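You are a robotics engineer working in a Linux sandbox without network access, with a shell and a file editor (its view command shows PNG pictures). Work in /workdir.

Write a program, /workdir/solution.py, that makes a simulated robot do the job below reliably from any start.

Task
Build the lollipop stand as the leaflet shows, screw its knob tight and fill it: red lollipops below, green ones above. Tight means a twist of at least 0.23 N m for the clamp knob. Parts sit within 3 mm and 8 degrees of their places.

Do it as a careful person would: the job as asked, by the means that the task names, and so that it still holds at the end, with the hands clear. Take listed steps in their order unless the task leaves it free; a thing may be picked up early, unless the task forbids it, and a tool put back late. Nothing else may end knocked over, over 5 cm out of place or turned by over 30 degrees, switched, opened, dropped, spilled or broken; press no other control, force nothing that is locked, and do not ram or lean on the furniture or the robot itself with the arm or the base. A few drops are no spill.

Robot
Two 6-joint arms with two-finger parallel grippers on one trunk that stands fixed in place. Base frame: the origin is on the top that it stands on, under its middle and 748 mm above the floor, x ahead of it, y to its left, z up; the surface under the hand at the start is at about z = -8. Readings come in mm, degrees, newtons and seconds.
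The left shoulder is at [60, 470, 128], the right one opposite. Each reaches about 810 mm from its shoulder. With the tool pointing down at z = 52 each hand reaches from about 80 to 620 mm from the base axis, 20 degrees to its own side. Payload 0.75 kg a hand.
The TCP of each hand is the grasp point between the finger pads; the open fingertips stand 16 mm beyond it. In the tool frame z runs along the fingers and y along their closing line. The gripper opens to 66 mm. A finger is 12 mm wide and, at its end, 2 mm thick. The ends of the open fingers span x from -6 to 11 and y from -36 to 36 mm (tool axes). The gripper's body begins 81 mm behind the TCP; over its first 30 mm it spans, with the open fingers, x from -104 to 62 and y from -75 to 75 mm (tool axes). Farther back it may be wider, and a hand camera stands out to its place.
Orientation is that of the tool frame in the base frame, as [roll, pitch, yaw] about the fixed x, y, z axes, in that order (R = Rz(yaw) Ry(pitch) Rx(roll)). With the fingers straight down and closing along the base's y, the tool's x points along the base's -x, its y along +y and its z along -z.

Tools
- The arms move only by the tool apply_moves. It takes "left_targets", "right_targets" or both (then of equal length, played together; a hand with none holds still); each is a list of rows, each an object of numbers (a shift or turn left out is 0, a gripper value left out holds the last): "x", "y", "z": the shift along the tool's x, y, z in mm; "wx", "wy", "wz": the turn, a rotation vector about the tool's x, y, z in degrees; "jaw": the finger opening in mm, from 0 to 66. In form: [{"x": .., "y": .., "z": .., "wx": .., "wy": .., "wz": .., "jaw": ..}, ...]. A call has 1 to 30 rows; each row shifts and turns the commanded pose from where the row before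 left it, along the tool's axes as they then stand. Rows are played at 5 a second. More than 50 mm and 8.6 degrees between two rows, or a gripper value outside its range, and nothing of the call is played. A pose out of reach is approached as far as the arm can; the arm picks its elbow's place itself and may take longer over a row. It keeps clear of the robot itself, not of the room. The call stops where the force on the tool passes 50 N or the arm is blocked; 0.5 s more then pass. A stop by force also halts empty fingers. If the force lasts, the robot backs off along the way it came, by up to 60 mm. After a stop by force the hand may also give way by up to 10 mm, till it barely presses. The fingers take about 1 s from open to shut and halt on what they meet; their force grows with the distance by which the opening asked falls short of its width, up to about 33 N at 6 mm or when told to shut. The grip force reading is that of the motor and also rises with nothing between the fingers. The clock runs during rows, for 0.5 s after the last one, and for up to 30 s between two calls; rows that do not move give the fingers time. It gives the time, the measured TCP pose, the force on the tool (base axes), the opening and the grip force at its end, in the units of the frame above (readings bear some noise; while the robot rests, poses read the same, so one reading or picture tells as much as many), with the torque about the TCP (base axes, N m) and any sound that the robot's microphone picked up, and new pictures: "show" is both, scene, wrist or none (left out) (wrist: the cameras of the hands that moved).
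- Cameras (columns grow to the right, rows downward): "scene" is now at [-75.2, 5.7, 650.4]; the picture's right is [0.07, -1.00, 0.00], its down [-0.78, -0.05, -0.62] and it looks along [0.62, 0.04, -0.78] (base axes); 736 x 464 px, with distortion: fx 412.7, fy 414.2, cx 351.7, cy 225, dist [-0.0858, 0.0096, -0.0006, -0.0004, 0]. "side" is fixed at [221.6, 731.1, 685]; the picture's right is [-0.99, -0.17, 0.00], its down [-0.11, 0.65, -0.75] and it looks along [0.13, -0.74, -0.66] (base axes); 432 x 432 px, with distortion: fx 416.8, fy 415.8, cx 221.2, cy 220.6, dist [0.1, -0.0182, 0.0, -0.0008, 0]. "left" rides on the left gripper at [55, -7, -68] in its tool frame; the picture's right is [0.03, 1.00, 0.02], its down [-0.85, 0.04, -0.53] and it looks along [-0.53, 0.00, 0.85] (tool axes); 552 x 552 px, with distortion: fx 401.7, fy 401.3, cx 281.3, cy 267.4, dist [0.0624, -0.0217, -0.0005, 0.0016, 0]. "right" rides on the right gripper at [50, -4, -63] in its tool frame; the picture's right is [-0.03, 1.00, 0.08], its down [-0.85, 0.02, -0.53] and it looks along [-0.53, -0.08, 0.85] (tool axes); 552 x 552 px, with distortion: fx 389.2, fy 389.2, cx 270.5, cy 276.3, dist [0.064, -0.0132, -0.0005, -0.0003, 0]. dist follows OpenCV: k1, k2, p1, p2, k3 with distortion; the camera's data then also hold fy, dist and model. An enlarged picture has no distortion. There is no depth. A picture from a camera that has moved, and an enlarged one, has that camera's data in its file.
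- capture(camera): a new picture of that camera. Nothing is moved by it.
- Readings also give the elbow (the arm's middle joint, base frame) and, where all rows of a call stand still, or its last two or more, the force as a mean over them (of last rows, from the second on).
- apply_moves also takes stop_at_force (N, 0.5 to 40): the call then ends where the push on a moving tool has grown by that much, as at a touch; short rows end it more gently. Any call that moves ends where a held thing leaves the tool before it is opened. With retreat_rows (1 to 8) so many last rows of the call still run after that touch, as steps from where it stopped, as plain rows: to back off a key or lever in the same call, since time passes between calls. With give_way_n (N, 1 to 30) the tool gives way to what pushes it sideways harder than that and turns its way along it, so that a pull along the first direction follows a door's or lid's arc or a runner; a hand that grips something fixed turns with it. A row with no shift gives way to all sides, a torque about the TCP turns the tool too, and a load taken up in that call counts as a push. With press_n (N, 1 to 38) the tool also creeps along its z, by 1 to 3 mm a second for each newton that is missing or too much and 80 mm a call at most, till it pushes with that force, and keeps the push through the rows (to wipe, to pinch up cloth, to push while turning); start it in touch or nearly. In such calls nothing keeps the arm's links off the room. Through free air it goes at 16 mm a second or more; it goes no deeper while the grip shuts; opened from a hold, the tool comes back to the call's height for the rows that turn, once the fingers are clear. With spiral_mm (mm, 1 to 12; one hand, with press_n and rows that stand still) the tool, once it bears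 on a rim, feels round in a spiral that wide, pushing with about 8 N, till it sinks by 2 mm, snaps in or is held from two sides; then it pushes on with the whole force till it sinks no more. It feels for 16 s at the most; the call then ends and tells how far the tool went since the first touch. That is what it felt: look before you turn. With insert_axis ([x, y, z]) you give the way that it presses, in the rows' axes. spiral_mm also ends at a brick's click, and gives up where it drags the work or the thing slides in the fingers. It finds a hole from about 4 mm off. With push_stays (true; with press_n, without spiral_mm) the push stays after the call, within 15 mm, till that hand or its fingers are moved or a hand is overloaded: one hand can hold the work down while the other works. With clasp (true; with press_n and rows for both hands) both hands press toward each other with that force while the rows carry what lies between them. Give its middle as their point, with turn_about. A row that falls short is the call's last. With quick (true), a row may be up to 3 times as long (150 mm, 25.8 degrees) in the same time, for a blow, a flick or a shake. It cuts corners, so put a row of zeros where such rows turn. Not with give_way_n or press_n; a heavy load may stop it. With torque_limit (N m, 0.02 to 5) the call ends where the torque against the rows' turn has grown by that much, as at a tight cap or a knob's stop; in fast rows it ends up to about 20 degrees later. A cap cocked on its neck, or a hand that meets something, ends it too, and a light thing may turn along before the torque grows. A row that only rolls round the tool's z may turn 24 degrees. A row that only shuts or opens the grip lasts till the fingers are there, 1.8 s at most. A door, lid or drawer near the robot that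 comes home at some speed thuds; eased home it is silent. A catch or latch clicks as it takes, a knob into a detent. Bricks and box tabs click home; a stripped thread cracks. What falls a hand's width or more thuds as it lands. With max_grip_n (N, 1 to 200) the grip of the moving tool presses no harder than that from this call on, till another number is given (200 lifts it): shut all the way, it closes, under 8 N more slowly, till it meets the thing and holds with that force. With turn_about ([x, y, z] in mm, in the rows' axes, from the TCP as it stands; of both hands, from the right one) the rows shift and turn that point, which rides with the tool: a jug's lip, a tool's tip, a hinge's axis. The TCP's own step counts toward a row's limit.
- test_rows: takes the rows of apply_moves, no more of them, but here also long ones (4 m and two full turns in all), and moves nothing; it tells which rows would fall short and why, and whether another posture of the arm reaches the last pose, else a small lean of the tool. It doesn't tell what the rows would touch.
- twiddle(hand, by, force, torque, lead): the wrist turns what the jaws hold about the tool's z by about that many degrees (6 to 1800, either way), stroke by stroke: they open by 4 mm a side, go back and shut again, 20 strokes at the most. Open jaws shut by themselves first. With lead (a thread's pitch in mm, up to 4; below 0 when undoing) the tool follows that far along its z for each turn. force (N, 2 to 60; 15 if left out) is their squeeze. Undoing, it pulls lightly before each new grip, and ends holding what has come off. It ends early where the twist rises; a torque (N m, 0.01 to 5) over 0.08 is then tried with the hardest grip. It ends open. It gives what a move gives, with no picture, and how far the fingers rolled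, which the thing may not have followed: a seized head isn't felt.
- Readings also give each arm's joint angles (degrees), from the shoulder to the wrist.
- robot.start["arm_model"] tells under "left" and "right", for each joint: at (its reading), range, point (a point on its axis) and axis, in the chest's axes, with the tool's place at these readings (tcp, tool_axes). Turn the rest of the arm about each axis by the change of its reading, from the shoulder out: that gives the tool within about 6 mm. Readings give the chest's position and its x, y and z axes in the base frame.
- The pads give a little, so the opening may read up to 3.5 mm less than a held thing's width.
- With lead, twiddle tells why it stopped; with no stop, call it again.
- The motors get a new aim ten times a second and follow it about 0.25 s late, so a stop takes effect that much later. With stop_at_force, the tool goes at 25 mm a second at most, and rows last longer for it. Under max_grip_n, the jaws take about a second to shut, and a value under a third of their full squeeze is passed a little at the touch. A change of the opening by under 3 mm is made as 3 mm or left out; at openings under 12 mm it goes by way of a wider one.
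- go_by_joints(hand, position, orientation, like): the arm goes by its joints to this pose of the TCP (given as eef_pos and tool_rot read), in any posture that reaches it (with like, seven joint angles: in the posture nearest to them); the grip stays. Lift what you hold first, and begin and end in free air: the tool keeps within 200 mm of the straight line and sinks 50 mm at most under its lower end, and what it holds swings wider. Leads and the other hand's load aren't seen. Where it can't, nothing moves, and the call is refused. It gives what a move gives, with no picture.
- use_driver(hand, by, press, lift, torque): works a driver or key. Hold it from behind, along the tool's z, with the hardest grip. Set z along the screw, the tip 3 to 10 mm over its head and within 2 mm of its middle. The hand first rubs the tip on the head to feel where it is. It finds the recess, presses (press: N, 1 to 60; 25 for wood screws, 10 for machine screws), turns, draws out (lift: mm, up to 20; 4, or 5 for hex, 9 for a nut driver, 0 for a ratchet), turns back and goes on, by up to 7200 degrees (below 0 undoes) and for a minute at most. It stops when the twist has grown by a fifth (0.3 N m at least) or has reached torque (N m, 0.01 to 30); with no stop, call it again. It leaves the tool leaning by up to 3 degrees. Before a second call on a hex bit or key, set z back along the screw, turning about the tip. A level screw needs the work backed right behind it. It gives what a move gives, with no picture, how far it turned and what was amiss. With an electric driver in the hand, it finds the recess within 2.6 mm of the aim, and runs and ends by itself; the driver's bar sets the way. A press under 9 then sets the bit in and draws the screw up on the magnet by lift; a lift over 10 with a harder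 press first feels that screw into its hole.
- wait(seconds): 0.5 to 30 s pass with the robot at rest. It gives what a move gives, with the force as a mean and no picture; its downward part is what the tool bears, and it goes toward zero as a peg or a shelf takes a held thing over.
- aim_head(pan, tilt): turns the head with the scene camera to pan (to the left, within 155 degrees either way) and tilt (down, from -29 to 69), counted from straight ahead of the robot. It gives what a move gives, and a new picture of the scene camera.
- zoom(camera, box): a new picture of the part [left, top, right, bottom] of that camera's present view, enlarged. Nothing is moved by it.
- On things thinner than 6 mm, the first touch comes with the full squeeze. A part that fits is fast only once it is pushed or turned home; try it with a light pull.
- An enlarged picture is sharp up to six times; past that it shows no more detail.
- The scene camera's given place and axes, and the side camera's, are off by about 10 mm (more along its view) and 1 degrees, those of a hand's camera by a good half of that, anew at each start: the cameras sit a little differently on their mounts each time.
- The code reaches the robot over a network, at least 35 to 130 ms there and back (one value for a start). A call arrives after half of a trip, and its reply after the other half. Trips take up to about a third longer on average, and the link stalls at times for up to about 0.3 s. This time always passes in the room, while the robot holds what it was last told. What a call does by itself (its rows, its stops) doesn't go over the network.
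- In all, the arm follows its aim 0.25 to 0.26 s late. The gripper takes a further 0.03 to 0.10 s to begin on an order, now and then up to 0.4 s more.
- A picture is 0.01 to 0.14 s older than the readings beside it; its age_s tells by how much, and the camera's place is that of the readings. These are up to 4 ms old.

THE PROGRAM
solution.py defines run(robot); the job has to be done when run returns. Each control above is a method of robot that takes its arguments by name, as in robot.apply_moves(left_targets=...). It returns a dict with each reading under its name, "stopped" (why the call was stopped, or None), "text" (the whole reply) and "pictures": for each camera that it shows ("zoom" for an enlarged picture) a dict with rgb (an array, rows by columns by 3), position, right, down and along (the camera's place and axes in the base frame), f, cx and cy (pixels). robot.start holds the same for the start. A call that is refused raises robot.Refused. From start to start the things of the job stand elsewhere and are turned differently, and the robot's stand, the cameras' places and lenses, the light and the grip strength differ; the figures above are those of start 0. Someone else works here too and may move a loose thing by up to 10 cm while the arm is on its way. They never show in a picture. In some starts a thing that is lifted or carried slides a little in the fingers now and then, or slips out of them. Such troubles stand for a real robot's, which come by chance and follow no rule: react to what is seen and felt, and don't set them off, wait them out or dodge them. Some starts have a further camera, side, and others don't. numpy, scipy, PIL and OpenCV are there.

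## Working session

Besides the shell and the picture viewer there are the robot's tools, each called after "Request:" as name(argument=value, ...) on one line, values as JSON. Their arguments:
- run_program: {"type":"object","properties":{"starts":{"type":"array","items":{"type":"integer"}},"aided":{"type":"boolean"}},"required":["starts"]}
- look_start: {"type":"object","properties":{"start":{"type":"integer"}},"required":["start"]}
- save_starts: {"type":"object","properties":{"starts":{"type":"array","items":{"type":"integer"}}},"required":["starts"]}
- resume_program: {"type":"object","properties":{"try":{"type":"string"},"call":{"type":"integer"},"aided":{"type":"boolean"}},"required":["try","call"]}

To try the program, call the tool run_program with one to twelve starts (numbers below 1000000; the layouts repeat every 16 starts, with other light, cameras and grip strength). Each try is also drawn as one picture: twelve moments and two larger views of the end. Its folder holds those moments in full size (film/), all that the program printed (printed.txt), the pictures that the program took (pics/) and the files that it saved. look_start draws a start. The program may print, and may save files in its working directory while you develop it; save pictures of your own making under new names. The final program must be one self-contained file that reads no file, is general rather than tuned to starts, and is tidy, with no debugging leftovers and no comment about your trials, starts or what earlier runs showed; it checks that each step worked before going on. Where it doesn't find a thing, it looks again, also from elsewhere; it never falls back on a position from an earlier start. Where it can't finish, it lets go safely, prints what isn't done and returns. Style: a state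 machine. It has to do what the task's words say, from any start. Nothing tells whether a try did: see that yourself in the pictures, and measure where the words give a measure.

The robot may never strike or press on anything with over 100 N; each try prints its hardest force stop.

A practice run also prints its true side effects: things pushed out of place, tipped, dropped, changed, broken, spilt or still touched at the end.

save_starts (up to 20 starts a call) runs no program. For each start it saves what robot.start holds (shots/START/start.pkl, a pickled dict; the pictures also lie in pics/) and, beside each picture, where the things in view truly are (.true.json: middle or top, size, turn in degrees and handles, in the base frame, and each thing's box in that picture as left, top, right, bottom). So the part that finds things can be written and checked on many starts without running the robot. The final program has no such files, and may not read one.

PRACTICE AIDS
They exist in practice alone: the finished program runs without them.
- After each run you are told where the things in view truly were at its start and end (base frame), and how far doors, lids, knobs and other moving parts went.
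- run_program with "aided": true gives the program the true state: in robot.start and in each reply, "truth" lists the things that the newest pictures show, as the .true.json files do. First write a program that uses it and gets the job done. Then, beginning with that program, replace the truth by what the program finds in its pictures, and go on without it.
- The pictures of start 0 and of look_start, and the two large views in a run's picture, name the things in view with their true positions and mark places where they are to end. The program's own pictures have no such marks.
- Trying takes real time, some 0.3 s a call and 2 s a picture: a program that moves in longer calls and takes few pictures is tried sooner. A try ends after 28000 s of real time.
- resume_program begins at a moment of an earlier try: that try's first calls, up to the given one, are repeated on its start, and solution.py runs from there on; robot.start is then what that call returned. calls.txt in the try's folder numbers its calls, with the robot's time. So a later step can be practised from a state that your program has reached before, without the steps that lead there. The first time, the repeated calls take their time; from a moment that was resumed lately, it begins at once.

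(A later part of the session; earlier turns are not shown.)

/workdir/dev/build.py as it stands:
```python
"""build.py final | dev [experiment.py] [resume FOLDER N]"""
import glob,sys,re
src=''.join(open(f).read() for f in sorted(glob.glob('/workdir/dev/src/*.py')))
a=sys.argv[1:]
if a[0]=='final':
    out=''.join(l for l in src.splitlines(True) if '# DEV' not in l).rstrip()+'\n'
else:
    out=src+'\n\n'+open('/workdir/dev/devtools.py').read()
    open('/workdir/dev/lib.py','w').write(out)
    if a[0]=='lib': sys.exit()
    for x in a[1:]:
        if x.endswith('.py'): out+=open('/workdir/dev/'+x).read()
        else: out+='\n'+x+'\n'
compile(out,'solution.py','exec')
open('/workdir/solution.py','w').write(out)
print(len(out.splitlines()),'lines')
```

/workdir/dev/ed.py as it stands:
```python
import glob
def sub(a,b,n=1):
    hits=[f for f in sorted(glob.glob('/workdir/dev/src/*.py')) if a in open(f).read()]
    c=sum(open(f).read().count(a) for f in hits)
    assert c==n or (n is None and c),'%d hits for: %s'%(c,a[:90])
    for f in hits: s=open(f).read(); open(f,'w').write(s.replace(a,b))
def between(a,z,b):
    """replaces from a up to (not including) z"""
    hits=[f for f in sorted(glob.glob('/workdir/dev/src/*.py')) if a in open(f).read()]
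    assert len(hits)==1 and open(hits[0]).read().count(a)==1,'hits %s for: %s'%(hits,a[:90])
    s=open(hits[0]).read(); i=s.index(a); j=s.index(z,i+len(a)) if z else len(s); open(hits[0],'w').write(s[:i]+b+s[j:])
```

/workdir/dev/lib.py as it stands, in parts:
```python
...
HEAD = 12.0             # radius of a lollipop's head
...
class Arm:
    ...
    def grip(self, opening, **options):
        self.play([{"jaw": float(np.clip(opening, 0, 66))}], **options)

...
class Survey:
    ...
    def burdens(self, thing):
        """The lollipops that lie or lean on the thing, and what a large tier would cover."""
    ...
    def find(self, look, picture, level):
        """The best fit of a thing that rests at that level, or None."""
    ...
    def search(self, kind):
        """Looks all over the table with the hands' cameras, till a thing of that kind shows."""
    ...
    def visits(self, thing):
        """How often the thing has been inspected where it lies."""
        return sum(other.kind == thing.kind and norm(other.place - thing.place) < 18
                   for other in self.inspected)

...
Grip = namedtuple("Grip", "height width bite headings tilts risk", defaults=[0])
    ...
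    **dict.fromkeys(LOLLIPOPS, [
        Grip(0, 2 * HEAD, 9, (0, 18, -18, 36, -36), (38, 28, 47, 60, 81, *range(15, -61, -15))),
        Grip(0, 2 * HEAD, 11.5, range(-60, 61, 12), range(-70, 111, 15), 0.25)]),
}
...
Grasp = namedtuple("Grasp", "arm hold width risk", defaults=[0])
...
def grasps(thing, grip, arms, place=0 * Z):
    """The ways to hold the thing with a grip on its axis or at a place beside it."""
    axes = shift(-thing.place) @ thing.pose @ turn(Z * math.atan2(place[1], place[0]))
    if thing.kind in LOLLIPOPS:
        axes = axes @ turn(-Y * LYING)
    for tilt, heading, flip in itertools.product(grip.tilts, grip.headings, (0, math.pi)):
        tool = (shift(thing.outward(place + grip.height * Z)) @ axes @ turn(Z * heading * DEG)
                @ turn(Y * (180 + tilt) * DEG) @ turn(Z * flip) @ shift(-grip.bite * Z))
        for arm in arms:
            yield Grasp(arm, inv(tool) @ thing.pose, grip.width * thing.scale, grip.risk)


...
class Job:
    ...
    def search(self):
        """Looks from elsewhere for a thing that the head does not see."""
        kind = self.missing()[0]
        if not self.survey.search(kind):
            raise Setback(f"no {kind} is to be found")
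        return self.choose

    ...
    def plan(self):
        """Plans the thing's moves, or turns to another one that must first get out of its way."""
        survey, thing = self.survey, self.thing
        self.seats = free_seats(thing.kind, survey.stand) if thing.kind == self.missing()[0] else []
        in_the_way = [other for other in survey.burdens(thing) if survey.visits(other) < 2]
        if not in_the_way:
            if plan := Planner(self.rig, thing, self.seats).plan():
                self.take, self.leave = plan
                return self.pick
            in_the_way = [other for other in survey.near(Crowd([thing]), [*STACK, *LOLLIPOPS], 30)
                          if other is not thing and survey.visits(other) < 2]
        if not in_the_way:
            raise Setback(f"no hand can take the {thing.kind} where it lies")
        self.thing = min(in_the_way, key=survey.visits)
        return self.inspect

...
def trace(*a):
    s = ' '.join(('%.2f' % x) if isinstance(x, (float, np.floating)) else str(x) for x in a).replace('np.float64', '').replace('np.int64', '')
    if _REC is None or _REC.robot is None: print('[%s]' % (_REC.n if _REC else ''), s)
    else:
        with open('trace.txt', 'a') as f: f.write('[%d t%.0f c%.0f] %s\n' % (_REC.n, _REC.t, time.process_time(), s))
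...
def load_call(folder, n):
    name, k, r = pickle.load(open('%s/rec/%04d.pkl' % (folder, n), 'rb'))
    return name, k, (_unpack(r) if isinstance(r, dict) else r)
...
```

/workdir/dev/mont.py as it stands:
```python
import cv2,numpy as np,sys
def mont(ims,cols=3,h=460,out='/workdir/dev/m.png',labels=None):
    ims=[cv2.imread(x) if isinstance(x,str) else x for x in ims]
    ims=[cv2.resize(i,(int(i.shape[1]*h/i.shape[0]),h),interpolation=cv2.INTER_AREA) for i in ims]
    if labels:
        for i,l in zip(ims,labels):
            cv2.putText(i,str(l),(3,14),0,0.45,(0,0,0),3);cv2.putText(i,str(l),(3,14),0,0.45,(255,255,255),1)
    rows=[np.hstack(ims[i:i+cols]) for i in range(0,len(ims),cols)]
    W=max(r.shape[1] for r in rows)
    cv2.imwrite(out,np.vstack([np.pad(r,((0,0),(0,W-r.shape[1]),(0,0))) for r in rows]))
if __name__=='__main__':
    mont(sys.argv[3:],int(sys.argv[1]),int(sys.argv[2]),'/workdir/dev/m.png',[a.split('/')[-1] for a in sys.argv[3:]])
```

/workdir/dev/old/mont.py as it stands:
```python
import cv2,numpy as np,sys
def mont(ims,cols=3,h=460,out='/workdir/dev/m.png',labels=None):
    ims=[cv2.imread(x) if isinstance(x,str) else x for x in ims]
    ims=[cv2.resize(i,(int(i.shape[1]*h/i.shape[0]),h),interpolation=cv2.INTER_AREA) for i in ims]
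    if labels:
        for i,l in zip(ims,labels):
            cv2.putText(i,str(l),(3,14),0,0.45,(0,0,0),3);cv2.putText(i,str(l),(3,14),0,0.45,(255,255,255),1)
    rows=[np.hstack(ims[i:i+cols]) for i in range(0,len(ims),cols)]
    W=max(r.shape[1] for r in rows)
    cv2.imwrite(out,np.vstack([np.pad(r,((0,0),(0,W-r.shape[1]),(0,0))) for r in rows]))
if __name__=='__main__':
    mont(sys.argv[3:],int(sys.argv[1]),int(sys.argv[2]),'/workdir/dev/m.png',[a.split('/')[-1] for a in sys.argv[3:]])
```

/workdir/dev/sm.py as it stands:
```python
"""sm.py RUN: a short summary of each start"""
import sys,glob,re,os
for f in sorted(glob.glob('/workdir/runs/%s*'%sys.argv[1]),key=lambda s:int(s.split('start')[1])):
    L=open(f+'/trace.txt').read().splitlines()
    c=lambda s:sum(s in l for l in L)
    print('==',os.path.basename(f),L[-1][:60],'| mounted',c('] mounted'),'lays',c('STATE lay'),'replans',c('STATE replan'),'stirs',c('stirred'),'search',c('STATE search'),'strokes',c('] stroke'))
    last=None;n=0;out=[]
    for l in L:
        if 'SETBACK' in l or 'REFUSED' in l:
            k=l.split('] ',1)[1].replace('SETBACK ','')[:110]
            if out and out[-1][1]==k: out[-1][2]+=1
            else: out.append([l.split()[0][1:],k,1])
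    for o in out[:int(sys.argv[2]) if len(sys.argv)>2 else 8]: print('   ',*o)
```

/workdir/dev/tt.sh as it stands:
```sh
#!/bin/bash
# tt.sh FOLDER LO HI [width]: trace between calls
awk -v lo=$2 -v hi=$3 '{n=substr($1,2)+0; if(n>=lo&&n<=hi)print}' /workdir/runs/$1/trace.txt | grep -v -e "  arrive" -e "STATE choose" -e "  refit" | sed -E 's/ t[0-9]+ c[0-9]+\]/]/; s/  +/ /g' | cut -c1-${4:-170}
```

Request:
run_program(starts=[1,14,105,115,138,154,124,113], aided=true)

```text
start 1: the program ran to its end; ended at 1684 s after 1111 calls; force stops 0; side effects: none; picture: runs/033_start1/film.png
truly, at the start (base frame, mm): large tier middle [171.0, 301.0, 6.0], turned -102.0 degrees; small tier middle [156.0, -27.0, 6.0], turned 27.0 degrees; spacer sleeve middle [70.0, -274.0, 13.0], turned -40.0 degrees; red lollipop middle [71.0, 129.0, 1.0], turned 108.0 degrees; green lollipop middle [392.0, 245.0, 9.0], turned -80.0 degrees; green lollipop middle [616.0, 427.0, 1.0], turned -91.0 degrees; red lollipop middle [348.0, 68.0, 7.0], turned -147.0 degrees; green lollipop middle [602.0, 149.0, 28.0], turned 45.0 degrees; red lollipop middle [295.0, -94.0, 1.0], turned 32.0 degrees; green lollipop middle [149.0, 145.0, 1.0], turned -21.0 degrees; red lollipop middle [508.0, 4.0, 1.0], turned -4.0 degrees; clamp knob middle [292.0, -224.0, 6.0], turned 35.0 degrees; lollipop holder middle [434.0, 288.0, 11.0], turned -96.0 degrees; lollipop holder middle [375.0, -108.0, 14.0], turned -92.0 degrees
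truly, at the end (base frame, mm): large tier middle [297.0, 107.0, 44.0], turned 89.0 degrees; small tier middle [297.0, 107.0, 110.0], turned -1.0 degrees; spacer sleeve middle [296.0, 107.0, 77.0], turned -131.0 degrees; red lollipop middle [341.0, 149.0, 76.0], turned -96.0 degrees; green lollipop middle [297.0, 142.0, 142.0], turned -69.0 degrees; green lollipop middle [262.0, 109.0, 142.0], turned 90.0 degrees; red lollipop middle [254.0, 65.0, 76.0], turned -80.0 degrees; green lollipop middle [332.0, 107.0, 142.0], turned 5.0 degrees; red lollipop middle [340.0, 63.0, 76.0], turned -154.0 degrees; green lollipop middle [298.0, 71.0, 142.0], turned 171.0 degrees; red lollipop middle [254.0, 150.0, 76.0], turned -157.0 degrees; clamp knob middle [296.0, 107.0, 136.0], turned 104.0 degrees; lollipop holder middle [434.0, 288.0, 11.0], turned -96.0 degrees
The knob is tight with a twist of 0.39 N m.
The stand is built, tight and filled.

start 14: the program ran to its end; ended at 1778 s after 1175 calls; force stops 0; side effects: none; picture: runs/033_start14/film.png
truly, at the start (base frame, mm): large tier middle [152.0, 193.0, 5.0], turned 151.0 degrees; small tier middle [182.0, -217.0, 5.0], turned -100.0 degrees; spacer sleeve middle [451.0, -361.0, 12.0], turned 25.0 degrees; red lollipop middle [226.0, 143.0, 0.0], turned -70.0 degrees; green lollipop middle [453.0, 68.0, 0.0], turned 52.0 degrees; green lollipop middle [344.0, 153.0, 0.0], turned -9.0 degrees; red lollipop middle [324.0, -88.0, 0.0], turned -88.0 degrees; green lollipop middle [477.0, -3.0, 0.0], turned -146.0 degrees; red lollipop middle [441.0, -94.0, 0.0], turned 117.0 degrees; green lollipop middle [562.0, -119.0, 4.0], turned 15.0 degrees; red lollipop middle [386.0, -433.0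, 0.0], turned 84.0 degrees; clamp knob middle [494.0, -71.0, 5.0], turned -64.0 degrees; lollipop holder middle [405.0, 218.0, 10.0], turned -94.0 degrees; lollipop holder middle [392.0, -211.0, 10.0], turned -84.0 degrees; lollipop stand foot middle [297.0, 3.0, 65.0], turned -131.0 degrees; leaflet middle [659.0, -42.0, 131.0], turned -79.0 degrees
truly, at the end (base frame, mm): large tier middle [293.0, -1.0, 43.0], turned -129.0 degrees; small tier middle [293.0, -1.0, 110.0], turned -39.0 degrees; spacer sleeve middle [293.0, 0.0, 77.0], turned 165.0 degrees; red lollipop middle [287.0, 61.0, 76.0], turned 99.0 degrees; green lollipop middle [316.0, 28.0, 142.0], turned 172.0 degrees; green lollipop middle [264.0, 22.0, 142.0], turned -159.0 degrees; red lollipop middle [300.0, -65.0, 76.0], turned -59.0 degrees; green lollipop middle [272.0, -28.0, 142.0], turned 123.0 degrees; red lollipop middle [355.0, 8.0, 76.0], turned -71.0 degrees; green lollipop middle [321.0, -22.0, 142.0], turned 80.0 degrees; red lollipop middle [231.0, -7.0, 76.0], turned -171.0 degrees; clamp knob middle [293.0, -1.0, 137.0], turned -13.0 degrees; lollipop holder middle [392.0, -211.0, 10.0], turned -84.0 degrees
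The knob is tight with a twist of 0.37 N m.
Setback in plan: no hand can take the green where it lies
Setback in plan: no hand can take the green where it lies
The stand is built, tight and filled.

start 105: the program ran to its end; ended at 1777 s after 1208 calls; force stops 0; side effects: none; picture: runs/033_start105/film.png
truly, at the start (base frame, mm): large tier middle [193.0, 282.0, 12.0], turned 145.0 degrees; small tier middle [471.0, 49.0, 12.0], turned -97.0 degrees; spacer sleeve middle [502.0, -81.0, 18.0], turned -151.0 degrees; red lollipop middle [269.0, 381.0, 6.0], turned -129.0 degrees; green lollipop middle [623.0, 229.0, 6.0], turned 110.0 degrees; green lollipop middle [63.0, 201.0, 6.0], turned 104.0 degrees; red lollipop middle [460.0, -51.0, 6.0], turned 175.0 degrees; green lollipop middle [368.0, -41.0, 6.0], turned -136.0 degrees; red lollipop middle [272.0, -78.0, 6.0], turned 133.0 degrees; green lollipop middle [325.0, -190.0, 6.0], turned 39.0 degrees; red lollipop middle [185.0, -392.0, 6.0], turned -162.0 degrees; clamp knob middle [226.0, -139.0, 12.0], turned -81.0 degrees; lollipop stand foot middle [313.0, 33.0, 71.0], turned -91.0 degrees; lollipop holder middle [396.0, -223.0, 19.0], turned -80.0 degrees; lollipop holder middle [450.0, 209.0, 16.0], turned -115.0 degrees; leaflet middle [667.0, -77.0, 133.0], turned -90.0 degrees
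truly, at the end (base frame, mm): large tier middle [314.0, 33.0, 50.0], turned -177.0 degrees; small tier middle [313.0, 33.0, 116.0], turned -180.0 degrees; spacer sleeve middle [313.0, 34.0, 83.0], turned -103.0 degrees; red lollipop middle [356.0, 78.0, 82.0], turned 47.0 degrees; green lollipop middle [278.0, 31.0, 148.0], turned -161.0 degrees; green lollipop middle [349.0, 33.0, 148.0], turned 162.0 degrees; red lollipop middle [273.0, -12.0, 82.0], turned -125.0 degrees; green lollipop middle [315.0, 68.0, 148.0], turned -132.0 degrees; red lollipop middle [269.0, 75.0, 82.0], turned 118.0 degrees; green lollipop middle [313.0, 0.0, 148.0], turned 30.0 degrees; red lollipop middle [361.0, -10.0, 82.0], turned -66.0 degrees; clamp knob middle [314.0, 33.0, 143.0], turned 14.0 degrees; lollipop holder middle [396.0, -223.0, 19.0], turned -80.0 degrees
The knob is tight with a twist of 0.41 N m.
The stand is built, tight and filled.

start 115: the program ran to its end; ended at 2106 s after 1333 calls; force stops 0; side effects: none; picture: runs/033_start115/film.png
truly, at the start (base frame, mm): large tier middle [135.0, 247.0, 8.0], turned -16.0 degrees; small tier middle [233.0, -121.0, 8.0], turned -7.0 degrees; spacer sleeve middle [93.0, -101.0, 14.0], turned 22.0 degrees; red lollipop middle [399.0, 327.0, 2.0], turned 35.0 degrees; green lollipop middle [47.0, 32.0, 2.0], turned 9.0 degrees; green lollipop middle [352.0, 171.0, 8.0], turned 69.0 degrees; red lollipop middle [331.0, 22.0, 2.0], turned -68.0 degrees; green lollipop middle [247.0, -304.0, 2.0], turned -153.0 degrees; red lollipop middle [427.0, 80.0, 2.0], turned -95.0 degrees; green lollipop middle [366.0, -311.0, 2.0], turned -112.0 degrees; red lollipop middle [192.0, -386.0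, 2.0], turned -7.0 degrees; clamp knob middle [397.0, -91.0, 8.0], turned -134.0 degrees; lollipop holder middle [361.0, 257.0, 12.0], turned -69.0 degrees; lollipop holder middle [335.0, -171.0, 12.0], turned -86.0 degrees; lollipop stand foot middle [237.0, 30.0, 67.0], turned -42.0 degrees; leaflet middle [594.0, 57.0, 120.0], turned -86.0 degrees
truly, at the end (base frame, mm): large tier middle [230.0, 27.0, 45.0], turned -46.0 degrees; small tier middle [230.0, 26.0, 112.0], turned 132.0 degrees; spacer sleeve middle [230.0, 27.0, 78.0], turned 156.0 degrees; red lollipop middle [231.0, 88.0, 77.0], turned 88.0 degrees; green lollipop middle [48.0, 31.0, 6.0], turned 35.0 degrees; green lollipop middle [253.0, 1.0, 143.0], turned 82.0 degrees; red lollipop middle [229.0, -37.0, 77.0], turned 179.0 degrees; green lollipop middle [206.0, 52.0, 143.0], turned 83.0 degrees; red lollipop middle [166.0, 27.0, 77.0], turned 154.0 degrees; green lollipop middle [257.0, 51.0, 143.0], turned -92.0 degrees; red lollipop middle [293.0, 26.0, 77.0], turned -85.0 degrees; clamp knob middle [230.0, 26.0, 138.0], turned -155.0 degrees; lollipop holder middle [361.0, 257.0, 12.0], turned -69.0 degrees
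Setback in pick: the fingers did not close on the green
Setback in pick: the fingers did not close on the green
The knob is tight with a twist of 0.37 N m.
Setback in plan: no hand can take the green where it lies
Setback in plan: no hand can take the green where it lies
Setback in plan: no hand can take the green where it lies
Setback in plan: no hand can take the green where it lies
Setback in plan: no hand can take the green where it lies
Setback in plan: no hand can take the green where it lies
Setback in plan: no hand can take the green where it lies
Setback in plan: no hand can take the green where it lies
Not done: green

start 138: the program ran to its end; ended at 1879 s after 1266 calls; force stops 0; side effects: none; picture: runs/033_start138/film.png
truly, at the start (base frame, mm): large tier middle [157.0, 194.0, 12.0], turned -167.0 degrees; small tier middle [238.0, -236.0, 12.0], turned 73.0 degrees; spacer sleeve middle [368.0, -375.0, 19.0], turned -90.0 degrees; red lollipop middle [375.0, 25.0, 6.0], turned 157.0 degrees; green lollipop middle [471.0, 211.0, 6.0], turned 104.0 degrees; green lollipop middle [407.0, 32.0, 6.0], turned -20.0 degrees; red lollipop middle [298.0, 109.0, 6.0], turned -141.0 degrees; green lollipop middle [414.0, -110.0, 6.0], turned -69.0 degrees; red lollipop middle [262.0, -387.0, 6.0], turned 95.0 degrees; green lollipop middle [110.0, -314.0, 6.0], turned 64.0 degrees; red lollipop middle [47.0, -40.0, 6.0], turned 165.0 degrees; clamp knob middle [434.0, -209.0, 12.0], turned 117.0 degrees; lollipop holder middle [353.0, -174.0, 16.0], turned -77.0 degrees; lollipop stand foot middle [271.0, 14.0, 77.0], turned -104.0 degrees; lollipop holder middle [381.0, 230.0, 16.0], turned -58.0 degrees; leaflet middle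 [617.0, 65.0, 123.0], turned -92.0 degrees
truly, at the end (base frame, mm): large tier middle [268.0, 13.0, 53.0], turned -102.0 degrees; small tier middle [268.0, 13.0, 125.0], turned -15.0 degrees; spacer sleeve middle [268.0, 13.0, 89.0], turned -12.0 degrees; red lollipop middle [211.0, -23.0, 88.0], turned 35.0 degrees; green lollipop middle [306.0, 4.0, 160.0], turned -94.0 degrees; green lollipop middle [258.0, -22.0, 160.0], turned -4.0 degrees; red lollipop middle [327.0, 50.0, 88.0], turned 115.0 degrees; green lollipop middle [231.0, 23.0, 160.0], turned 139.0 degrees; red lollipop middle [303.0, -43.0, 88.0], turned -163.0 degrees; green lollipop middle [280.0, 51.0, 160.0], turned 57.0 degrees; red lollipop middle [231.0, 71.0, 88.0], turned -144.0 degrees; clamp knob middle [268.0, 13.0, 154.0], turned -147.0 degrees; lollipop holder middle [381.0, 229.0, 16.0], turned -58.0 degrees
Setback in pick: the right arm stopped: stopped in row 6 (right hand): the held thing left the tool; the commanded pose is now the measured one
The small tier has slipped out of the fingers.
The knob is tight with a twist of 0.41 N m.
The stand is built, tight and filled.

start 154: the program ran to its end; ended at 1895 s after 1281 calls; force stops 0; side effects: none; picture: runs/033_start154/film.png
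truly, at the start (base frame, mm): large tier middle [157.0, 194.0, 12.0], turned -167.0 degrees; small tier middle [238.0, -236.0, 12.0], turned 73.0 degrees; spacer sleeve middle [368.0, -375.0, 19.0], turned -90.0 degrees; red lollipop middle [376.0, -5.0, 10.0], turned -180.0 degrees; green lollipop middle [448.0, 231.0, 6.0], turned 83.0 degrees; green lollipop middle [412.0, 32.0, 6.0], turned 109.0 degrees; red lollipop middle [372.0, 84.0, 10.0], turned 171.0 degrees; green lollipop middle [431.0, -115.0, 6.0], turned 145.0 degrees; red lollipop middle [259.0, -394.0, 6.0], turned 100.0 degrees; green lollipop middle [104.0, -232.0, 6.0], turned -46.0 degrees; red lollipop middle [46.0, -31.0, 6.0], turned 167.0 degrees; clamp knob middle [434.0, -209.0, 12.0], turned 117.0 degrees; lollipop holder middle [353.0, -174.0, 16.0], turned -77.0 degrees; lollipop stand foot middle [271.0, 14.0, 77.0], turned -104.0 degrees; lollipop holder middle [381.0, 230.0, 16.0], turned -58.0 degrees; leaflet middle [617.0, 65.0, 123.0], turned -92.0 degrees
truly, at the end (base frame, mm): large tier middle [263.0, 9.0, 53.0], turned -106.0 degrees; small tier middle [262.0, 9.0, 125.0], turned 71.0 degrees; spacer sleeve middle [263.0, 8.0, 89.0], turned -15.0 degrees; red lollipop middle [322.0, 40.0, 88.0], turned -133.0 degrees; green lollipop middle [298.0, -4.0, 160.0], turned -50.0 degrees; green lollipop middle [251.0, -27.0, 160.0], turned 29.0 degrees; red lollipop middle [203.0, -24.0, 88.0], turned -98.0 degrees; green lollipop middle [225.0, 19.0, 160.0], turned 69.0 degrees; red lollipop middle [295.0, -53.0, 88.0], turned -166.0 degrees; green lollipop middle [274.0, 45.0, 160.0], turned -170.0 degrees; red lollipop middle [229.0, 67.0, 88.0], turned -66.0 degrees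; clamp knob middle [263.0, 9.0, 154.0], turned -99.0 degrees; lollipop holder middle [381.0, 230.0, 16.0], turned -58.0 degrees
The knob is tight with a twist of 0.44 N m.
The stand is built, tight and filled.

start 124: the program ran to its end; ended at 2041 s after 1313 calls; force stops 0; side effects: none; picture: runs/033_start124/film.png
truly, at the start (base frame, mm): large tier middle [288.0, 303.0, 7.0], turned 86.0 degrees; small tier middle [185.0, -165.0, 7.0], turned -40.0 degrees; spacer sleeve middle [151.0, 84.0, 14.0], turned -88.0 degrees; red lollipop middle [570.0, -17.0, 28.0], turned 171.0 degrees; green lollipop middle [450.0, 380.0, 1.0], turned -97.0 degrees; green lollipop middle [395.0, 10.0, 1.0], turned -29.0 degrees; red lollipop middle [464.0, 244.0, 21.0], turned -69.0 degrees; green lollipop middle [341.0, -275.0, 7.0], turned 132.0 degrees; red lollipop middle [258.0, -209.0, 1.0], turned 102.0 degrees; green lollipop middle [331.0, -301.0, 8.0], turned 156.0 degrees; red lollipop middle [403.0, -182.0, 11.0], turned 123.0 degrees; clamp knob middle [223.0, -382.0, 7.0], turned 8.0 degrees; lollipop holder middle [438.0, 234.0, 15.0], turned -89.0 degrees; lollipop holder middle [386.0, -166.0, 11.0], turned -91.0 degrees; lollipop stand foot middle [298.0, 31.0, 70.0], turned -57.0 degrees; leaflet middle [671.0, 97.0, 132.0], turned -93.0 degrees
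truly, at the end (base frame, mm): large tier middle [299.0, 33.0, 47.0], turned 34.0 degrees; small tier middle [298.0, 32.0, 117.0], turned 34.0 degrees; spacer sleeve middle [299.0, 32.0, 82.0], turned -41.0 degrees; red lollipop middle [364.0, 20.0, 81.0], turned -48.0 degrees; green lollipop middle [321.0, 1.0, 151.0], turned 118.0 degrees; green lollipop middle [329.0, 53.0, 151.0], turned 142.0 degrees; red lollipop middle [232.0, 44.0, 81.0], turned -150.0 degrees; green lollipop middle [277.0, 63.0, 151.0], turned -113.0 degrees; red lollipop middle [311.0, 96.0, 81.0], turned 47.0 degrees; green lollipop middle [267.0, 11.0, 151.0], turned -60.0 degrees; red lollipop middle [287.0, -34.0, 81.0], turned 28.0 degrees; clamp knob middle [299.0, 32.0, 145.0], turned 126.0 degrees; lollipop holder middle [438.0, 234.0, 15.0], turned -89.0 degrees
The knob is tight with a twist of 0.42 N m.
Setback in pick: the fingers did not close on the red
The stand is built, tight and filled.

start 113: the program ran to its end; ended at 1968 s after 1279 calls; force stops 0; side effects: none; picture: runs/033_start113/film.png
truly, at the start (base frame, mm): large tier middle [171.0, 301.0, 6.0], turned -102.0 degrees; small tier middle [156.0, -27.0, 6.0], turned 27.0 degrees; spacer sleeve middle [70.0, -274.0, 13.0], turned -40.0 degrees; red lollipop middle [130.0, 222.0, 5.0], turned -19.0 degrees; green lollipop middle [375.0, 245.0, 1.0], turned 35.0 degrees; green lollipop middle [615.0, 406.0, 1.0], turned -105.0 degrees; red lollipop middle [358.0, 70.0, 6.0], turned -155.0 degrees; green lollipop middle [602.0, 151.0, 27.0], turned 51.0 degrees; red lollipop middle [301.0, -82.0, 1.0], turned -117.0 degrees; green lollipop middle [178.0, 112.0, 1.0], turned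 -72.0 degrees; red lollipop middle [450.0, 11.0, 1.0], turned -70.0 degrees; clamp knob middle [292.0, -224.0, 6.0], turned 35.0 degrees; lollipop stand foot middle [295.0, 107.0, 66.0], turned -89.0 degrees; lollipop holder middle [375.0, -108.0, 14.0], turned -92.0 degrees; lollipop holder middle [434.0, 288.0, 11.0], turned -96.0 degrees; leaflet middle [645.0, 11.0, 118.0], turned -108.0 degrees
truly, at the end (base frame, mm): large tier middle [296.0, 107.0, 44.0], turned -1.0 degrees; small tier middle [296.0, 107.0, 110.0], turned -1.0 degrees; spacer sleeve middle [296.0, 107.0, 77.0], turned -132.0 degrees; red lollipop middle [339.0, 64.0, 76.0], turned 173.0 degrees; green lollipop middle [298.0, 140.0, 142.0], turned -67.0 degrees; green lollipop middle [331.0, 105.0, 142.0], turned 55.0 degrees; red lollipop middle [252.0, 151.0, 76.0], turned -105.0 degrees; green lollipop middle [294.0, 72.0, 142.0], turned -9.0 degrees; red lollipop middle [251.0, 64.0, 76.0], turned 27.0 degrees; green lollipop middle [262.0, 106.0, 142.0], turned -45.0 degrees; red lollipop middle [343.0, 149.0, 76.0], turned 59.0 degrees; clamp knob middle [296.0, 107.0, 136.0], turned -150.0 degrees; lollipop holder middle [434.0, 288.0, 11.0], turned -96.0 degrees
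The knob is tight with a twist of 0.39 N m.
The stand is built, tight and filled.
```

```bash
cd /workdir/dev; python3 sm.py 033; grep -n "grip \|arrive\|pre-grasp\|SETBACK\|plan " ../runs/033_start115/trace.txt | head -40 | cut -c1-260
```

```text
== 033_start1 [1111 t1684 c107] STATE finish | mounted 12 lays 3 replans 0 stirs 0 search 0 strokes 6
== 033_start14 [1175 t1778 c105] STATE finish | mounted 12 lays 0 replans 0 stirs 0 search 0 strokes 7
    1052 no hand can take the green where it lies 2
== 033_start105 [1208 t1777 c108] STATE finish | mounted 12 lays 3 replans 1 stirs 1 search 0 strokes 6
== 033_start113 [1279 t1968 c124] STATE finish | mounted 12 lays 5 replans 0 stirs 1 search 0 strokes 6
== 033_start115 [1333 t2106 c194] STATE give_up | mounted 11 lays 2 replans 0 stirs 0 search 0 strokes 7
    203 the fingers did not close on the green 2
    1243 no hand can take the green where it lies 8
== 033_start124 [1313 t2040 c121] STATE finish | mounted 12 lays 5 replans 0 stirs 0 search 0 strokes 7
    1027 the fingers did not close on the red 1
== 033_start138 [1266 t1879 c126] STATE finish | mounted 12 lays 2 replans 0 stirs 2 search 2 strokes 5
    366 the right arm stopped: stopped in row 6 (right hand): the held thing left the tool; the commanded pose is now  1
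== 033_start154 [1281 t1894 c130] STATE finish | mounted 12 lays 3 replans 0 stirs 0 search 1 strokes 5
41:[147 t168 c22] plan red takes 11 direct inf tried 1.25 ('right', (0.28), array([307.,   6.,   3.]), array([-0.39,  0.15, -0.91])) ('right', (0.28), array([ 135., -167.,    4.]), array([ 0.3 ,  0.03, -0.95])) axis [-0.67  0.73  0.14] width 23.60 way [ 0.  0.
43:[153 t184 c22] pre-grasp [-0.14 -0.86  0.  ] 0.54
44:[155 t189 c22]   arrive [ 1.   -1.25 -0.69] [ 0.12 -0.    0.02]
45:[157 t192 c22]   arrive [-0.88  0.17 -2.49] [-0.37  0.23  0.16]
46:[159 t195 c22]   arrive [1.46 0.62 2.52] [ 0.05 -0.3  -0.2 ]
47:[161 t199 c22]   arrive [-1.49 -0.34 -0.98] [0.04 0.02 0.06]
48:[162 t200 c22] grip 25.30 23.60 3.50
64:[187 t241 c32] plan green takes 12 direct inf tried 6.50 ('right', (0.51), array([63.,  9.,  6.]), array([-0.64,  0.04, -0.77])) ('right', (0.61), array([ 146., -255.,    4.]), array([-0.36, -0.54, -0.76])) axis [ 0.07  0.86 -0.51] width 23.60 way [ 0.  0. 
66:[195 t265 c32] pre-grasp [ 0.09 -0.23  0.  ] 0.59
67:[197 t270 c32]   arrive [1.91 0.33 1.6 ] [ 0.28  0.35 -0.22]
68:[199 t273 c32]   arrive [-1.31 -0.11  1.55] [-0.13 -0.22  0.06]
69:[201 t276 c32]   arrive [1.54 0.67 1.71] [0.23 0.1  0.  ]
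70:[202 t281 c32] grip 33.20 23.60 3.60
71:[203 t282 c32] SETBACK the fingers did not close on the green
86:[221 t309 c41] plan green takes 12 direct inf tried 5.50 ('left', (1.03), array([63.,  8.,  5.]), array([-0.62,  0.04, -0.79])) ('left', (0.53), array([162., 121.,   4.]), array([-0.37, -0.25, -0.89])) axis [ 0.2   0.86 -0.48] width 23.60 way [ 0.  0. 50.]
88:[225 t322 c41] pre-grasp [ 1.84 -0.4   0.  ] 0.60
89:[227 t327 c41]   arrive [-0.56  0.37  0.5 ] [ 0.33  0.26 -0.06]
90:[228 t329 c41] grip 26.40 23.60 3.50
91:[229 t330 c41] SETBACK the fingers did not close on the green
101:[241 t349 c43] plan large tier takes 2 direct 0.05 tried 0 ('left', (0.04), array([138., 246.,  -9.]), array([ 0.55, -0.16, -0.82])) ('left', (0.02), array([238.,  28.,  29.]), array([ 0.43, -0.38, -0.82])) axis [-0.57 -0.   -0.82] width 29.69 way [ 0.  0.
103:[246 t358 c43] pre-grasp [ 1.03 -0.9   0.  ] 0.43
104:[248 t363 c43]   arrive [-0.64 -0.66  1.36] [-0.3   0.05 -0.13]
105:[250 t366 c43]   arrive [0.54 1.07 0.92] [ 0.05 -0.24  0.05]
106:[252 t370 c43]   arrive [0.58 0.21 1.25] [-0.05 -0.02  0.04]
107:[253 t371 c43] grip 28.10 29.69 31.50
115:[267 t392 c44]   arrive [-0.16 -0.45  1.38] [ 0.02  0.   -0.1 ]
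116:[269 t396 c44]   arrive [ 0.1   0.49 -1.33] [ 0.15 -0.09 -0.12]
117:[271 t399 c44]   arrive [0.16 0.03 1.3 ] [ 0.21 -0.16 -0.13]
150:[310 t454 c46] plan sleeve takes 1 direct 0.00 tried 0 ('left', (0.0), array([  93., -103.,   -9.]), array([ 0., -0., -1.])) ('left', (0.0), array([237.,  27.,  55.]), array([-0.,  0., -1.])) axis [-0.  0. -1.] width 26.55 way [ 0.  0. 50.]
152:[316 t465 c46] pre-grasp [-0.47  0.72  0.  ] 0.67
153:[318 t469 c46]   arrive [-0.37 -0.27 -0.65] [ 0.09 -0.25 -0.07]
154:[319 t470 c46] grip 25.30 26.55 31.50
162:[333 t497 c47]   arrive [ 0.26  0.11 -1.16] [-0.1   0.32 -0.08]
195:[376 t564 c51] plan small tier takes 1 direct 0.02 tried 0 ('right', (0.0), array([ 232., -123.,   -9.]), array([ 0.,  0., -1.])) ('right', (0.02), array([237.,  27.,  95.]), array([-0., -0., -1.])) axis [-0.  0. -1.] width 29.69 way [ 0.  0. 50.]
197:[380 t569 c51] pre-grasp [-0.11 -0.47  0.  ] 0.70
198:[382 t573 c51]   arrive [-0.25 -0.81  0.08] [ 0.04 -0.03  0.11]
199:[383 t574 c51] grip 29.10 29.69 30.90
207:[398 t605 c52]   arrive [-0.14  0.62 -0.13] [-0.14 -0.01  0.06]
235:[437 t672 c56] plan knob takes 10 direct 0.33 tried 0 ('right', (0.0), array([396., -95.,  -9.]), array([ 0.,  0., -1.])) ('right', (0.33), array([238.,  26., 121.]), array([-0., -0., -1.])) axis [-0. -0. -1.] width 29.10 way [ 0.  0. 50.]
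237:[441 t678 c56] pre-grasp [-0.63 -0.38  0.  ] 0.75
```

View /workdir/runs/033_start1/film.png

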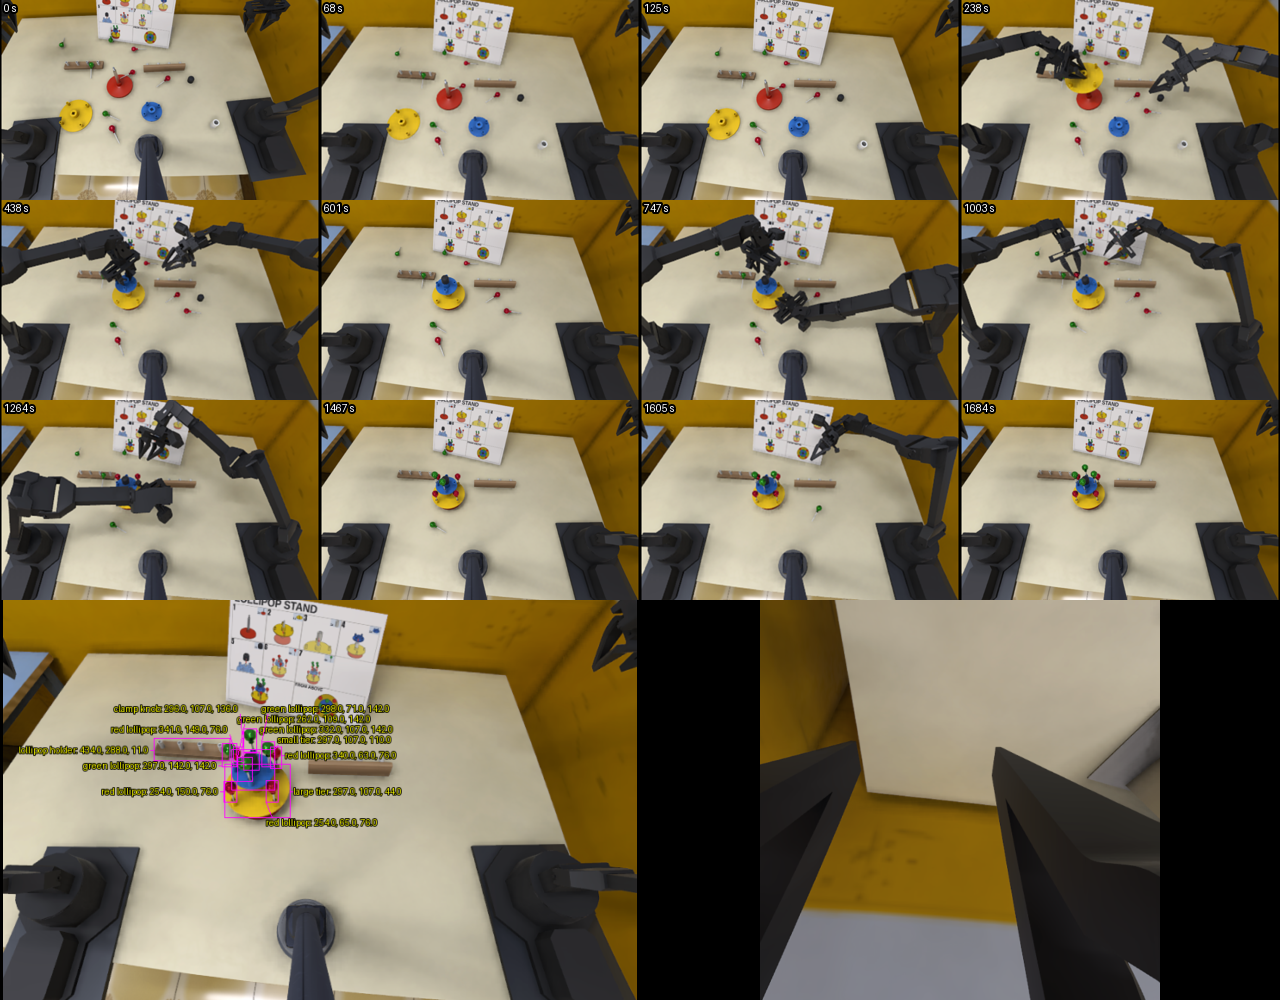

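```bash
cd /workdir/dev; cat > t44.py <<'EOF'
import glob,re,sys,numpy as np
rows=[]
for f in glob.glob('/workdir/runs/%s_*/trace.txt'%sys.argv[1]):
    ax=None
    for l in open(f):
        m=re.search(r'plan (red|green).* axis \[(.*?)\] width',l)
        if m: ax=np.array(m[2].split(),float)
        elif '] plan' in l: ax=None
        m=re.search(r'\[(\d+) .*\] grip (\S+) (\S+) (\S+)',l)
        if m and ax is not None: rows.append((abs(ax[1]),ax[0],ax[2],float(m[2])-float(m[3]),float(m[4]),f.split('/')[-2],m[1]))
rows.sort()
for r in rows:
    if r[0]>0.4: print('%.2f %.2f %.2f  %+.1f %.1f'%r[:5],*r[5:])
a=np.array([r[3] for r in rows if r[0]<=0.4]); print(len(a),a.mean(),a.std(),a.min(),a.max())
EOF
python3 t44.py 033; ./tt.sh 033_start124 1015 1030 250; ./tt.sh 033_start138 345 420 200
```

```text
0.58 -0.80 -0.16  +0.4 3.8 033_start124 157
0.58 -0.73 -0.36  +0.0 9.8 033_start124 1266
0.58 -0.53 -0.62  -0.2 9.8 033_start124 1158
0.58 -0.53 -0.62  +0.0 4.1 033_start124 1046
0.58 -0.53 -0.62  +0.4 4.3 033_start1 1083
0.58 -0.53 -0.62  +0.4 3.1 033_start124 1212
0.58 -0.53 -0.62  +0.5 5.3 033_start113 957
0.58 -0.53 -0.62  +0.7 4.5 033_start105 157
0.58 0.53 -0.62  +0.7 5.4 033_start105 1102
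0.58 0.63 -0.51  +0.8 6.2 033_start14 858
0.58 0.63 -0.51  +0.8 5.5 033_start138 886
0.58 0.73 -0.36  -0.2 5.3 033_start1 742
0.58 0.73 -0.36  +0.4 3.7 033_start124 791
0.58 0.73 -0.36  +0.7 3.7 033_start115 857
0.58 0.73 -0.36  +0.8 4.6 033_start154 1167
0.58 0.73 -0.36  +0.9 3.9 033_start14 911
0.58 0.80 -0.16  -0.1 5.8 033_start105 798
0.58 0.80 -0.16  +0.3 5.5 033_start115 917
0.58 0.80 -0.16  +0.3 4.8 033_start105 1047
0.58 0.80 -0.16  +0.4 3.3 033_start124 312
0.58 0.80 -0.16  +0.9 4.6 033_start14 965
0.58 0.81 0.06  +0.6 5.1 033_start154 195
0.73 -0.68 -0.04  +1.1 5.1 033_start113 1020
0.73 -0.67 0.14  +1.7 3.5 033_start115 162
0.73 -0.67 0.14  +1.8 4.7 033_start138 164
0.73 -0.57 -0.37  +1.5 5.6 033_start154 230
0.73 0.30 -0.61  +1.5 6.5 033_start138 202
0.73 0.45 -0.51  +1.0 4.5 033_start1 903
0.73 0.57 -0.37  +1.4 5.6 033_start14 1139
0.73 0.67 0.14  +1.7 3.1 033_start115 825
0.86 0.07 -0.51  +9.6 3.6 033_start115 202
0.86 0.20 -0.48  +2.8 3.5 033_start115 228
53 0.20490566037735747 1.171925721520103 -0.990000000000002 7.810000000000002
[1015] view right 2 0.91
[1018] head red [ 204.74 -203.29 5.2 ] [1. 1. 0.99]
[1018] inspect red [ 202.64 -203.53 4.02] [ 0.9 -0.74 -1.18] [ 0.78 -0.61 0.12] 1.47 -31.16 3 0.66
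[1018] STATE plan
[1018] plan red takes 2 direct 0.24 tried 0 ('right', (0.24), array([ 203., -204., 4.]), array([-0.6 , 0.23, -0.77])) ('right', (0.0), array([361., 21., 109.]), array([-0.54, 0.47, -0.7 ])) axis [ 0.64 0.31 -0.7 ] width 24.89 way [ 0. 0. 50.]
[1018] STATE pick
[1023] pre-grasp [-0.43 -0.15 0. ] 0.56
[1026] grip 32.70 24.89 3.30
[1027] SETBACK the fingers did not close on the red
[1027] STATE recover
[1028] STATE look
[346] stand [0.01 0.03 0. ] -0.03 0.55
[346] measured [-0.84 -0.98 -1.13] [-0.45 0.21 0. ] 4 0.63
[346] mounted sleeve [0.28 0.63 0.15] [ 0. -0. 1.]
[346] STATE look
[353] stand [-0.04 -0.05 0. ] 0.02 0.67
[353] STATE inspect
[354] view right 1 0.94
[357] inspect small tier [ 231.21 -235.66 -4.03] [ 0.33 -0.26 0. ] [0. 0. 1.] 0.00 73.01 2 0.74
[357] STATE plan
[357] plan small tier takes 1 direct 0.01 tried 0 ('right', (0.0), array([ 231., -236., -4.]), array([-0., 0., -1.])) ('right', (0.01), array([264., 14., 109.]), array([-0., 0., -1.])) axis [-0. 0. -1
[357] STATE pick
[362] pre-grasp [ 0.98 -0.79 0. ] 0.74
[365] grip 32.20 32.32 33.10
[366] SETBACK the right arm stopped: stopped in row 6 (right hand): the held thing left the tool; the commanded pose is now the measured one
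[366] STATE recover
[367] STATE look
[372] stand [-0. 0. 0.] 0.01 0.67
[373] find small tier [ 229.13 -236.75 -4.02] [0. 0. 1.] 1.07 0.74
[373] STATE inspect
[374] view right 1 0.97
[377] inspect small tier [ 229.45 -236.86 -4.02] [ 0.32 -0.11 0. ] [0. 0. 1.] 0.00 72.70 2 0.75
[377] STATE plan
[377] plan small tier takes 1 direct 0.01 tried 0 ('right', (0.0), array([ 229., -237., -4.]), array([-0., -0., -1.])) ('right', (0.01), array([264., 14., 109.]), array([-0., 0., -1.])) axis [-0. 0. -
[377] STATE pick
[381] pre-grasp [0.85 0.07 0. ] 0.73
[384] grip 32.20 32.32 32.20
[385] STATE aim
[390] view left 0 0.78
[393] view left 1 0.67
[398] stand [0.01 0.01 0. ] -0.12 0.60
[398] measured [-0.7 0.56 -0.27] [-0.45 -0.62 -0.25] 3 0.54
[398] STATE insert
[408] stand [-0.01 -0. 0. ] -0.00 0.60
[408] glance [ 0.2 -0.05 0.2 ] [ 0.28 0.08 -0.01] 0.57 off [ 0.79 0.77 51.84]
[416] stand [-0.01 0.01 0. ] -0.01 0.61
[416] glance [-0.06 -0.14 -0.19] [0.17 0.05 0.04] 0.58 off [-0.66 0.45 48.82]
[417] down 35.55 [ 0.95 -0.08 0.52] [-0.06 0.05 -0.04] [7.2, 17.7, 3.0] 32.20
[418] down 26.17 [1.37 0.81 0.2 ] [ 0.03 0.11 -0.1 ] [8.5, 20.4, 4.1] 32.20
[419] down 16.78 [0.69 0.49 0.76] [-0.15 0.02 -0.26] [8.6, 18.2, 3.6] 32.20
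[420] down 7.39 [1.02 0.27 1.44] [-0. -0.02 0.08] [7.7, 17.8, 3.0] 32.20
```

```bash
cd /workdir/dev; cat > t45.py <<'EOF'
import sys
from lib import *
for spec in sys.argv[1:]:
    f,lo,hi=spec.split(',')
    for n in range(int(lo),int(hi)+1):
        nm,k,r=load_call('/workdir/runs/'+f,n)
        if 'left_grip_width' in r: print(n,nm,str(k)[:90],r['t'],r['left_grip_width'],r['right_grip_width'],r['left_finger_force'],r['right_finger_force'],r['stopped'],'|',r['text'][:r['text'].find('t:')][:200] if 't:' in r['text'] else r['text'][:200])
        else: print(n,nm)
EOF
python3 t45.py 033_start124,1025,1027 033_start115,201,203 033_start115,227,229 033_start124,1045,1047; ls ../runs/033_start124/dbg | grep -A3 1018; python3 mont.py 2 500 ../runs/033_start124/dbg/1023_pregrasp.jpg ../runs/033_start115/dbg/0195_pregrasp.jpg
```

```text
1025 apply_moves {'right_targets': [{'x': 0.2, 'y': -0.1, 'z': 0.9, 'wx': -0.04, 'wy': -0.04, 'wz': -0.0},  1567.7 42.4 43.1 0.1 0.1 None | 
1026 apply_moves {'right_targets': [{'jaw': 0.0}], 'max_grip_n': 5} 1573.9 42.4 32.7 0.0 3.3 None | 
1027 apply_moves {'right_targets': [{'jaw': 42.88676541403193}]} 1574.9 42.4 42.4 0.0 0.0 None | 
201 apply_moves {'right_targets': [{'x': 4.6, 'y': 7.8, 'z': 17.1, 'wx': -1.05, 'wy': -1.02, 'wz': 1.23},  275.9 65.9 41.8 0.1 0.0 None | 
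202 apply_moves {'right_targets': [{'jaw': 0.0}], 'max_grip_n': 5} 281.4 65.9 33.2 0.1 3.6 None | 
203 apply_moves {'right_targets': [{'jaw': 41.595925718996014}]} 282.4 65.9 40.9 0.1 0.1 None | 
227 apply_moves {'left_targets': [{'x': -0.0, 'y': -0.0, 'z': 0.9, 'wx': -0.09, 'wy': 0.03, 'wz': -0.02},  326.8 42.0 41.2 0.0 0.1 None | 
228 apply_moves {'left_targets': [{'jaw': 0.0}], 'max_grip_n': 5} 328.7 26.4 41.2 3.5 0.0 None | 
229 apply_moves {'left_targets': [{'jaw': 41.595925718996014}]} 329.7 39.5 41.2 0.1 0.1 None | 
1045 apply_moves {'right_targets': [{'x': -2.1, 'y': -2.3, 'z': 0.9, 'wx': 0.31, 'wy': -0.24, 'wz': 0.21},  1603.6 42.4 42.8 0.0 0.1 None | 
1046 apply_moves {'right_targets': [{'jaw': 0.0}], 'max_grip_n': 5} 1606.0 42.4 24.9 0.2 4.1 None | 
1047 apply_moves {'right_targets': [{'x': 6.5, 'y': 3.3, 'z': -3.8, 'wx': -0.71, 'wy': 0.71, 'wz': -0.3}, { 1609.0 42.4 25.1 0.1 4.9 None | 
1018_inspect.jpg
1023_pregrasp.jpg
1039_inspect.jpg
1043_pregrasp.jpg
```

View /workdir/dev/m.png

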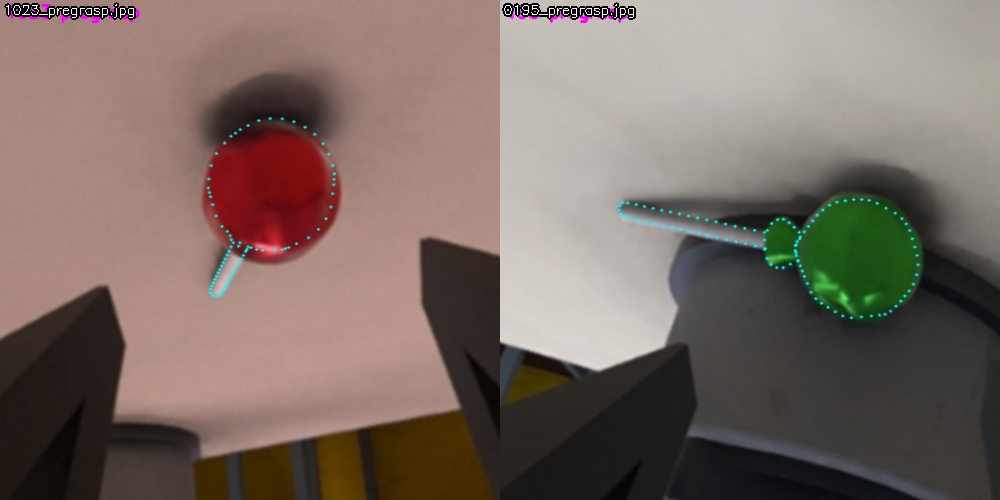

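```bash
cd /workdir/dev; cat > e.py <<'EOF'
from ed import *
sub("""        for arm in arms:
            yield Grasp(arm, inv(tool) @ thing.pose, grip.width * thing.scale, grip.risk)""",
"""        hold = inv(tool) @ thing.pose
        width = grip.width or np.ptp(thing.solids[0].corners @ hold[1, :3])
        for arm in arms:
            yield Grasp(arm, hold, width * thing.scale, grip.risk)""")
sub("""        Grip(0, 2 * HEAD, 9, (0, 18, -18, 36, -36), (38, 28, 47, 60, 81, *range(15, -61, -15))),
        Grip(0, 2 * HEAD, 11.5, range(-60, 61, 12), range(-70, 111, 15), 0.25)]),""",
"""        Grip(0, None, 9, (0, 18, -18, 36, -36), (38, 28, 47, 60, 81, *range(15, -61, -15))),
        Grip(0, None, 11.5, range(-48, 49, 12), range(-70, 111, 15), 0.25),
        Grip(0, None, 11.5, (-62, -55, 55, 62), range(-70, 111, 10), 0.5)]),""")
sub("survey.burdens(thing) if survey.visits(other) < 2]", "survey.burdens(thing) if survey.visits(other) < 4]")
EOF
python3 e.py; python3 build.py dev
```

```text
2357 lines
```

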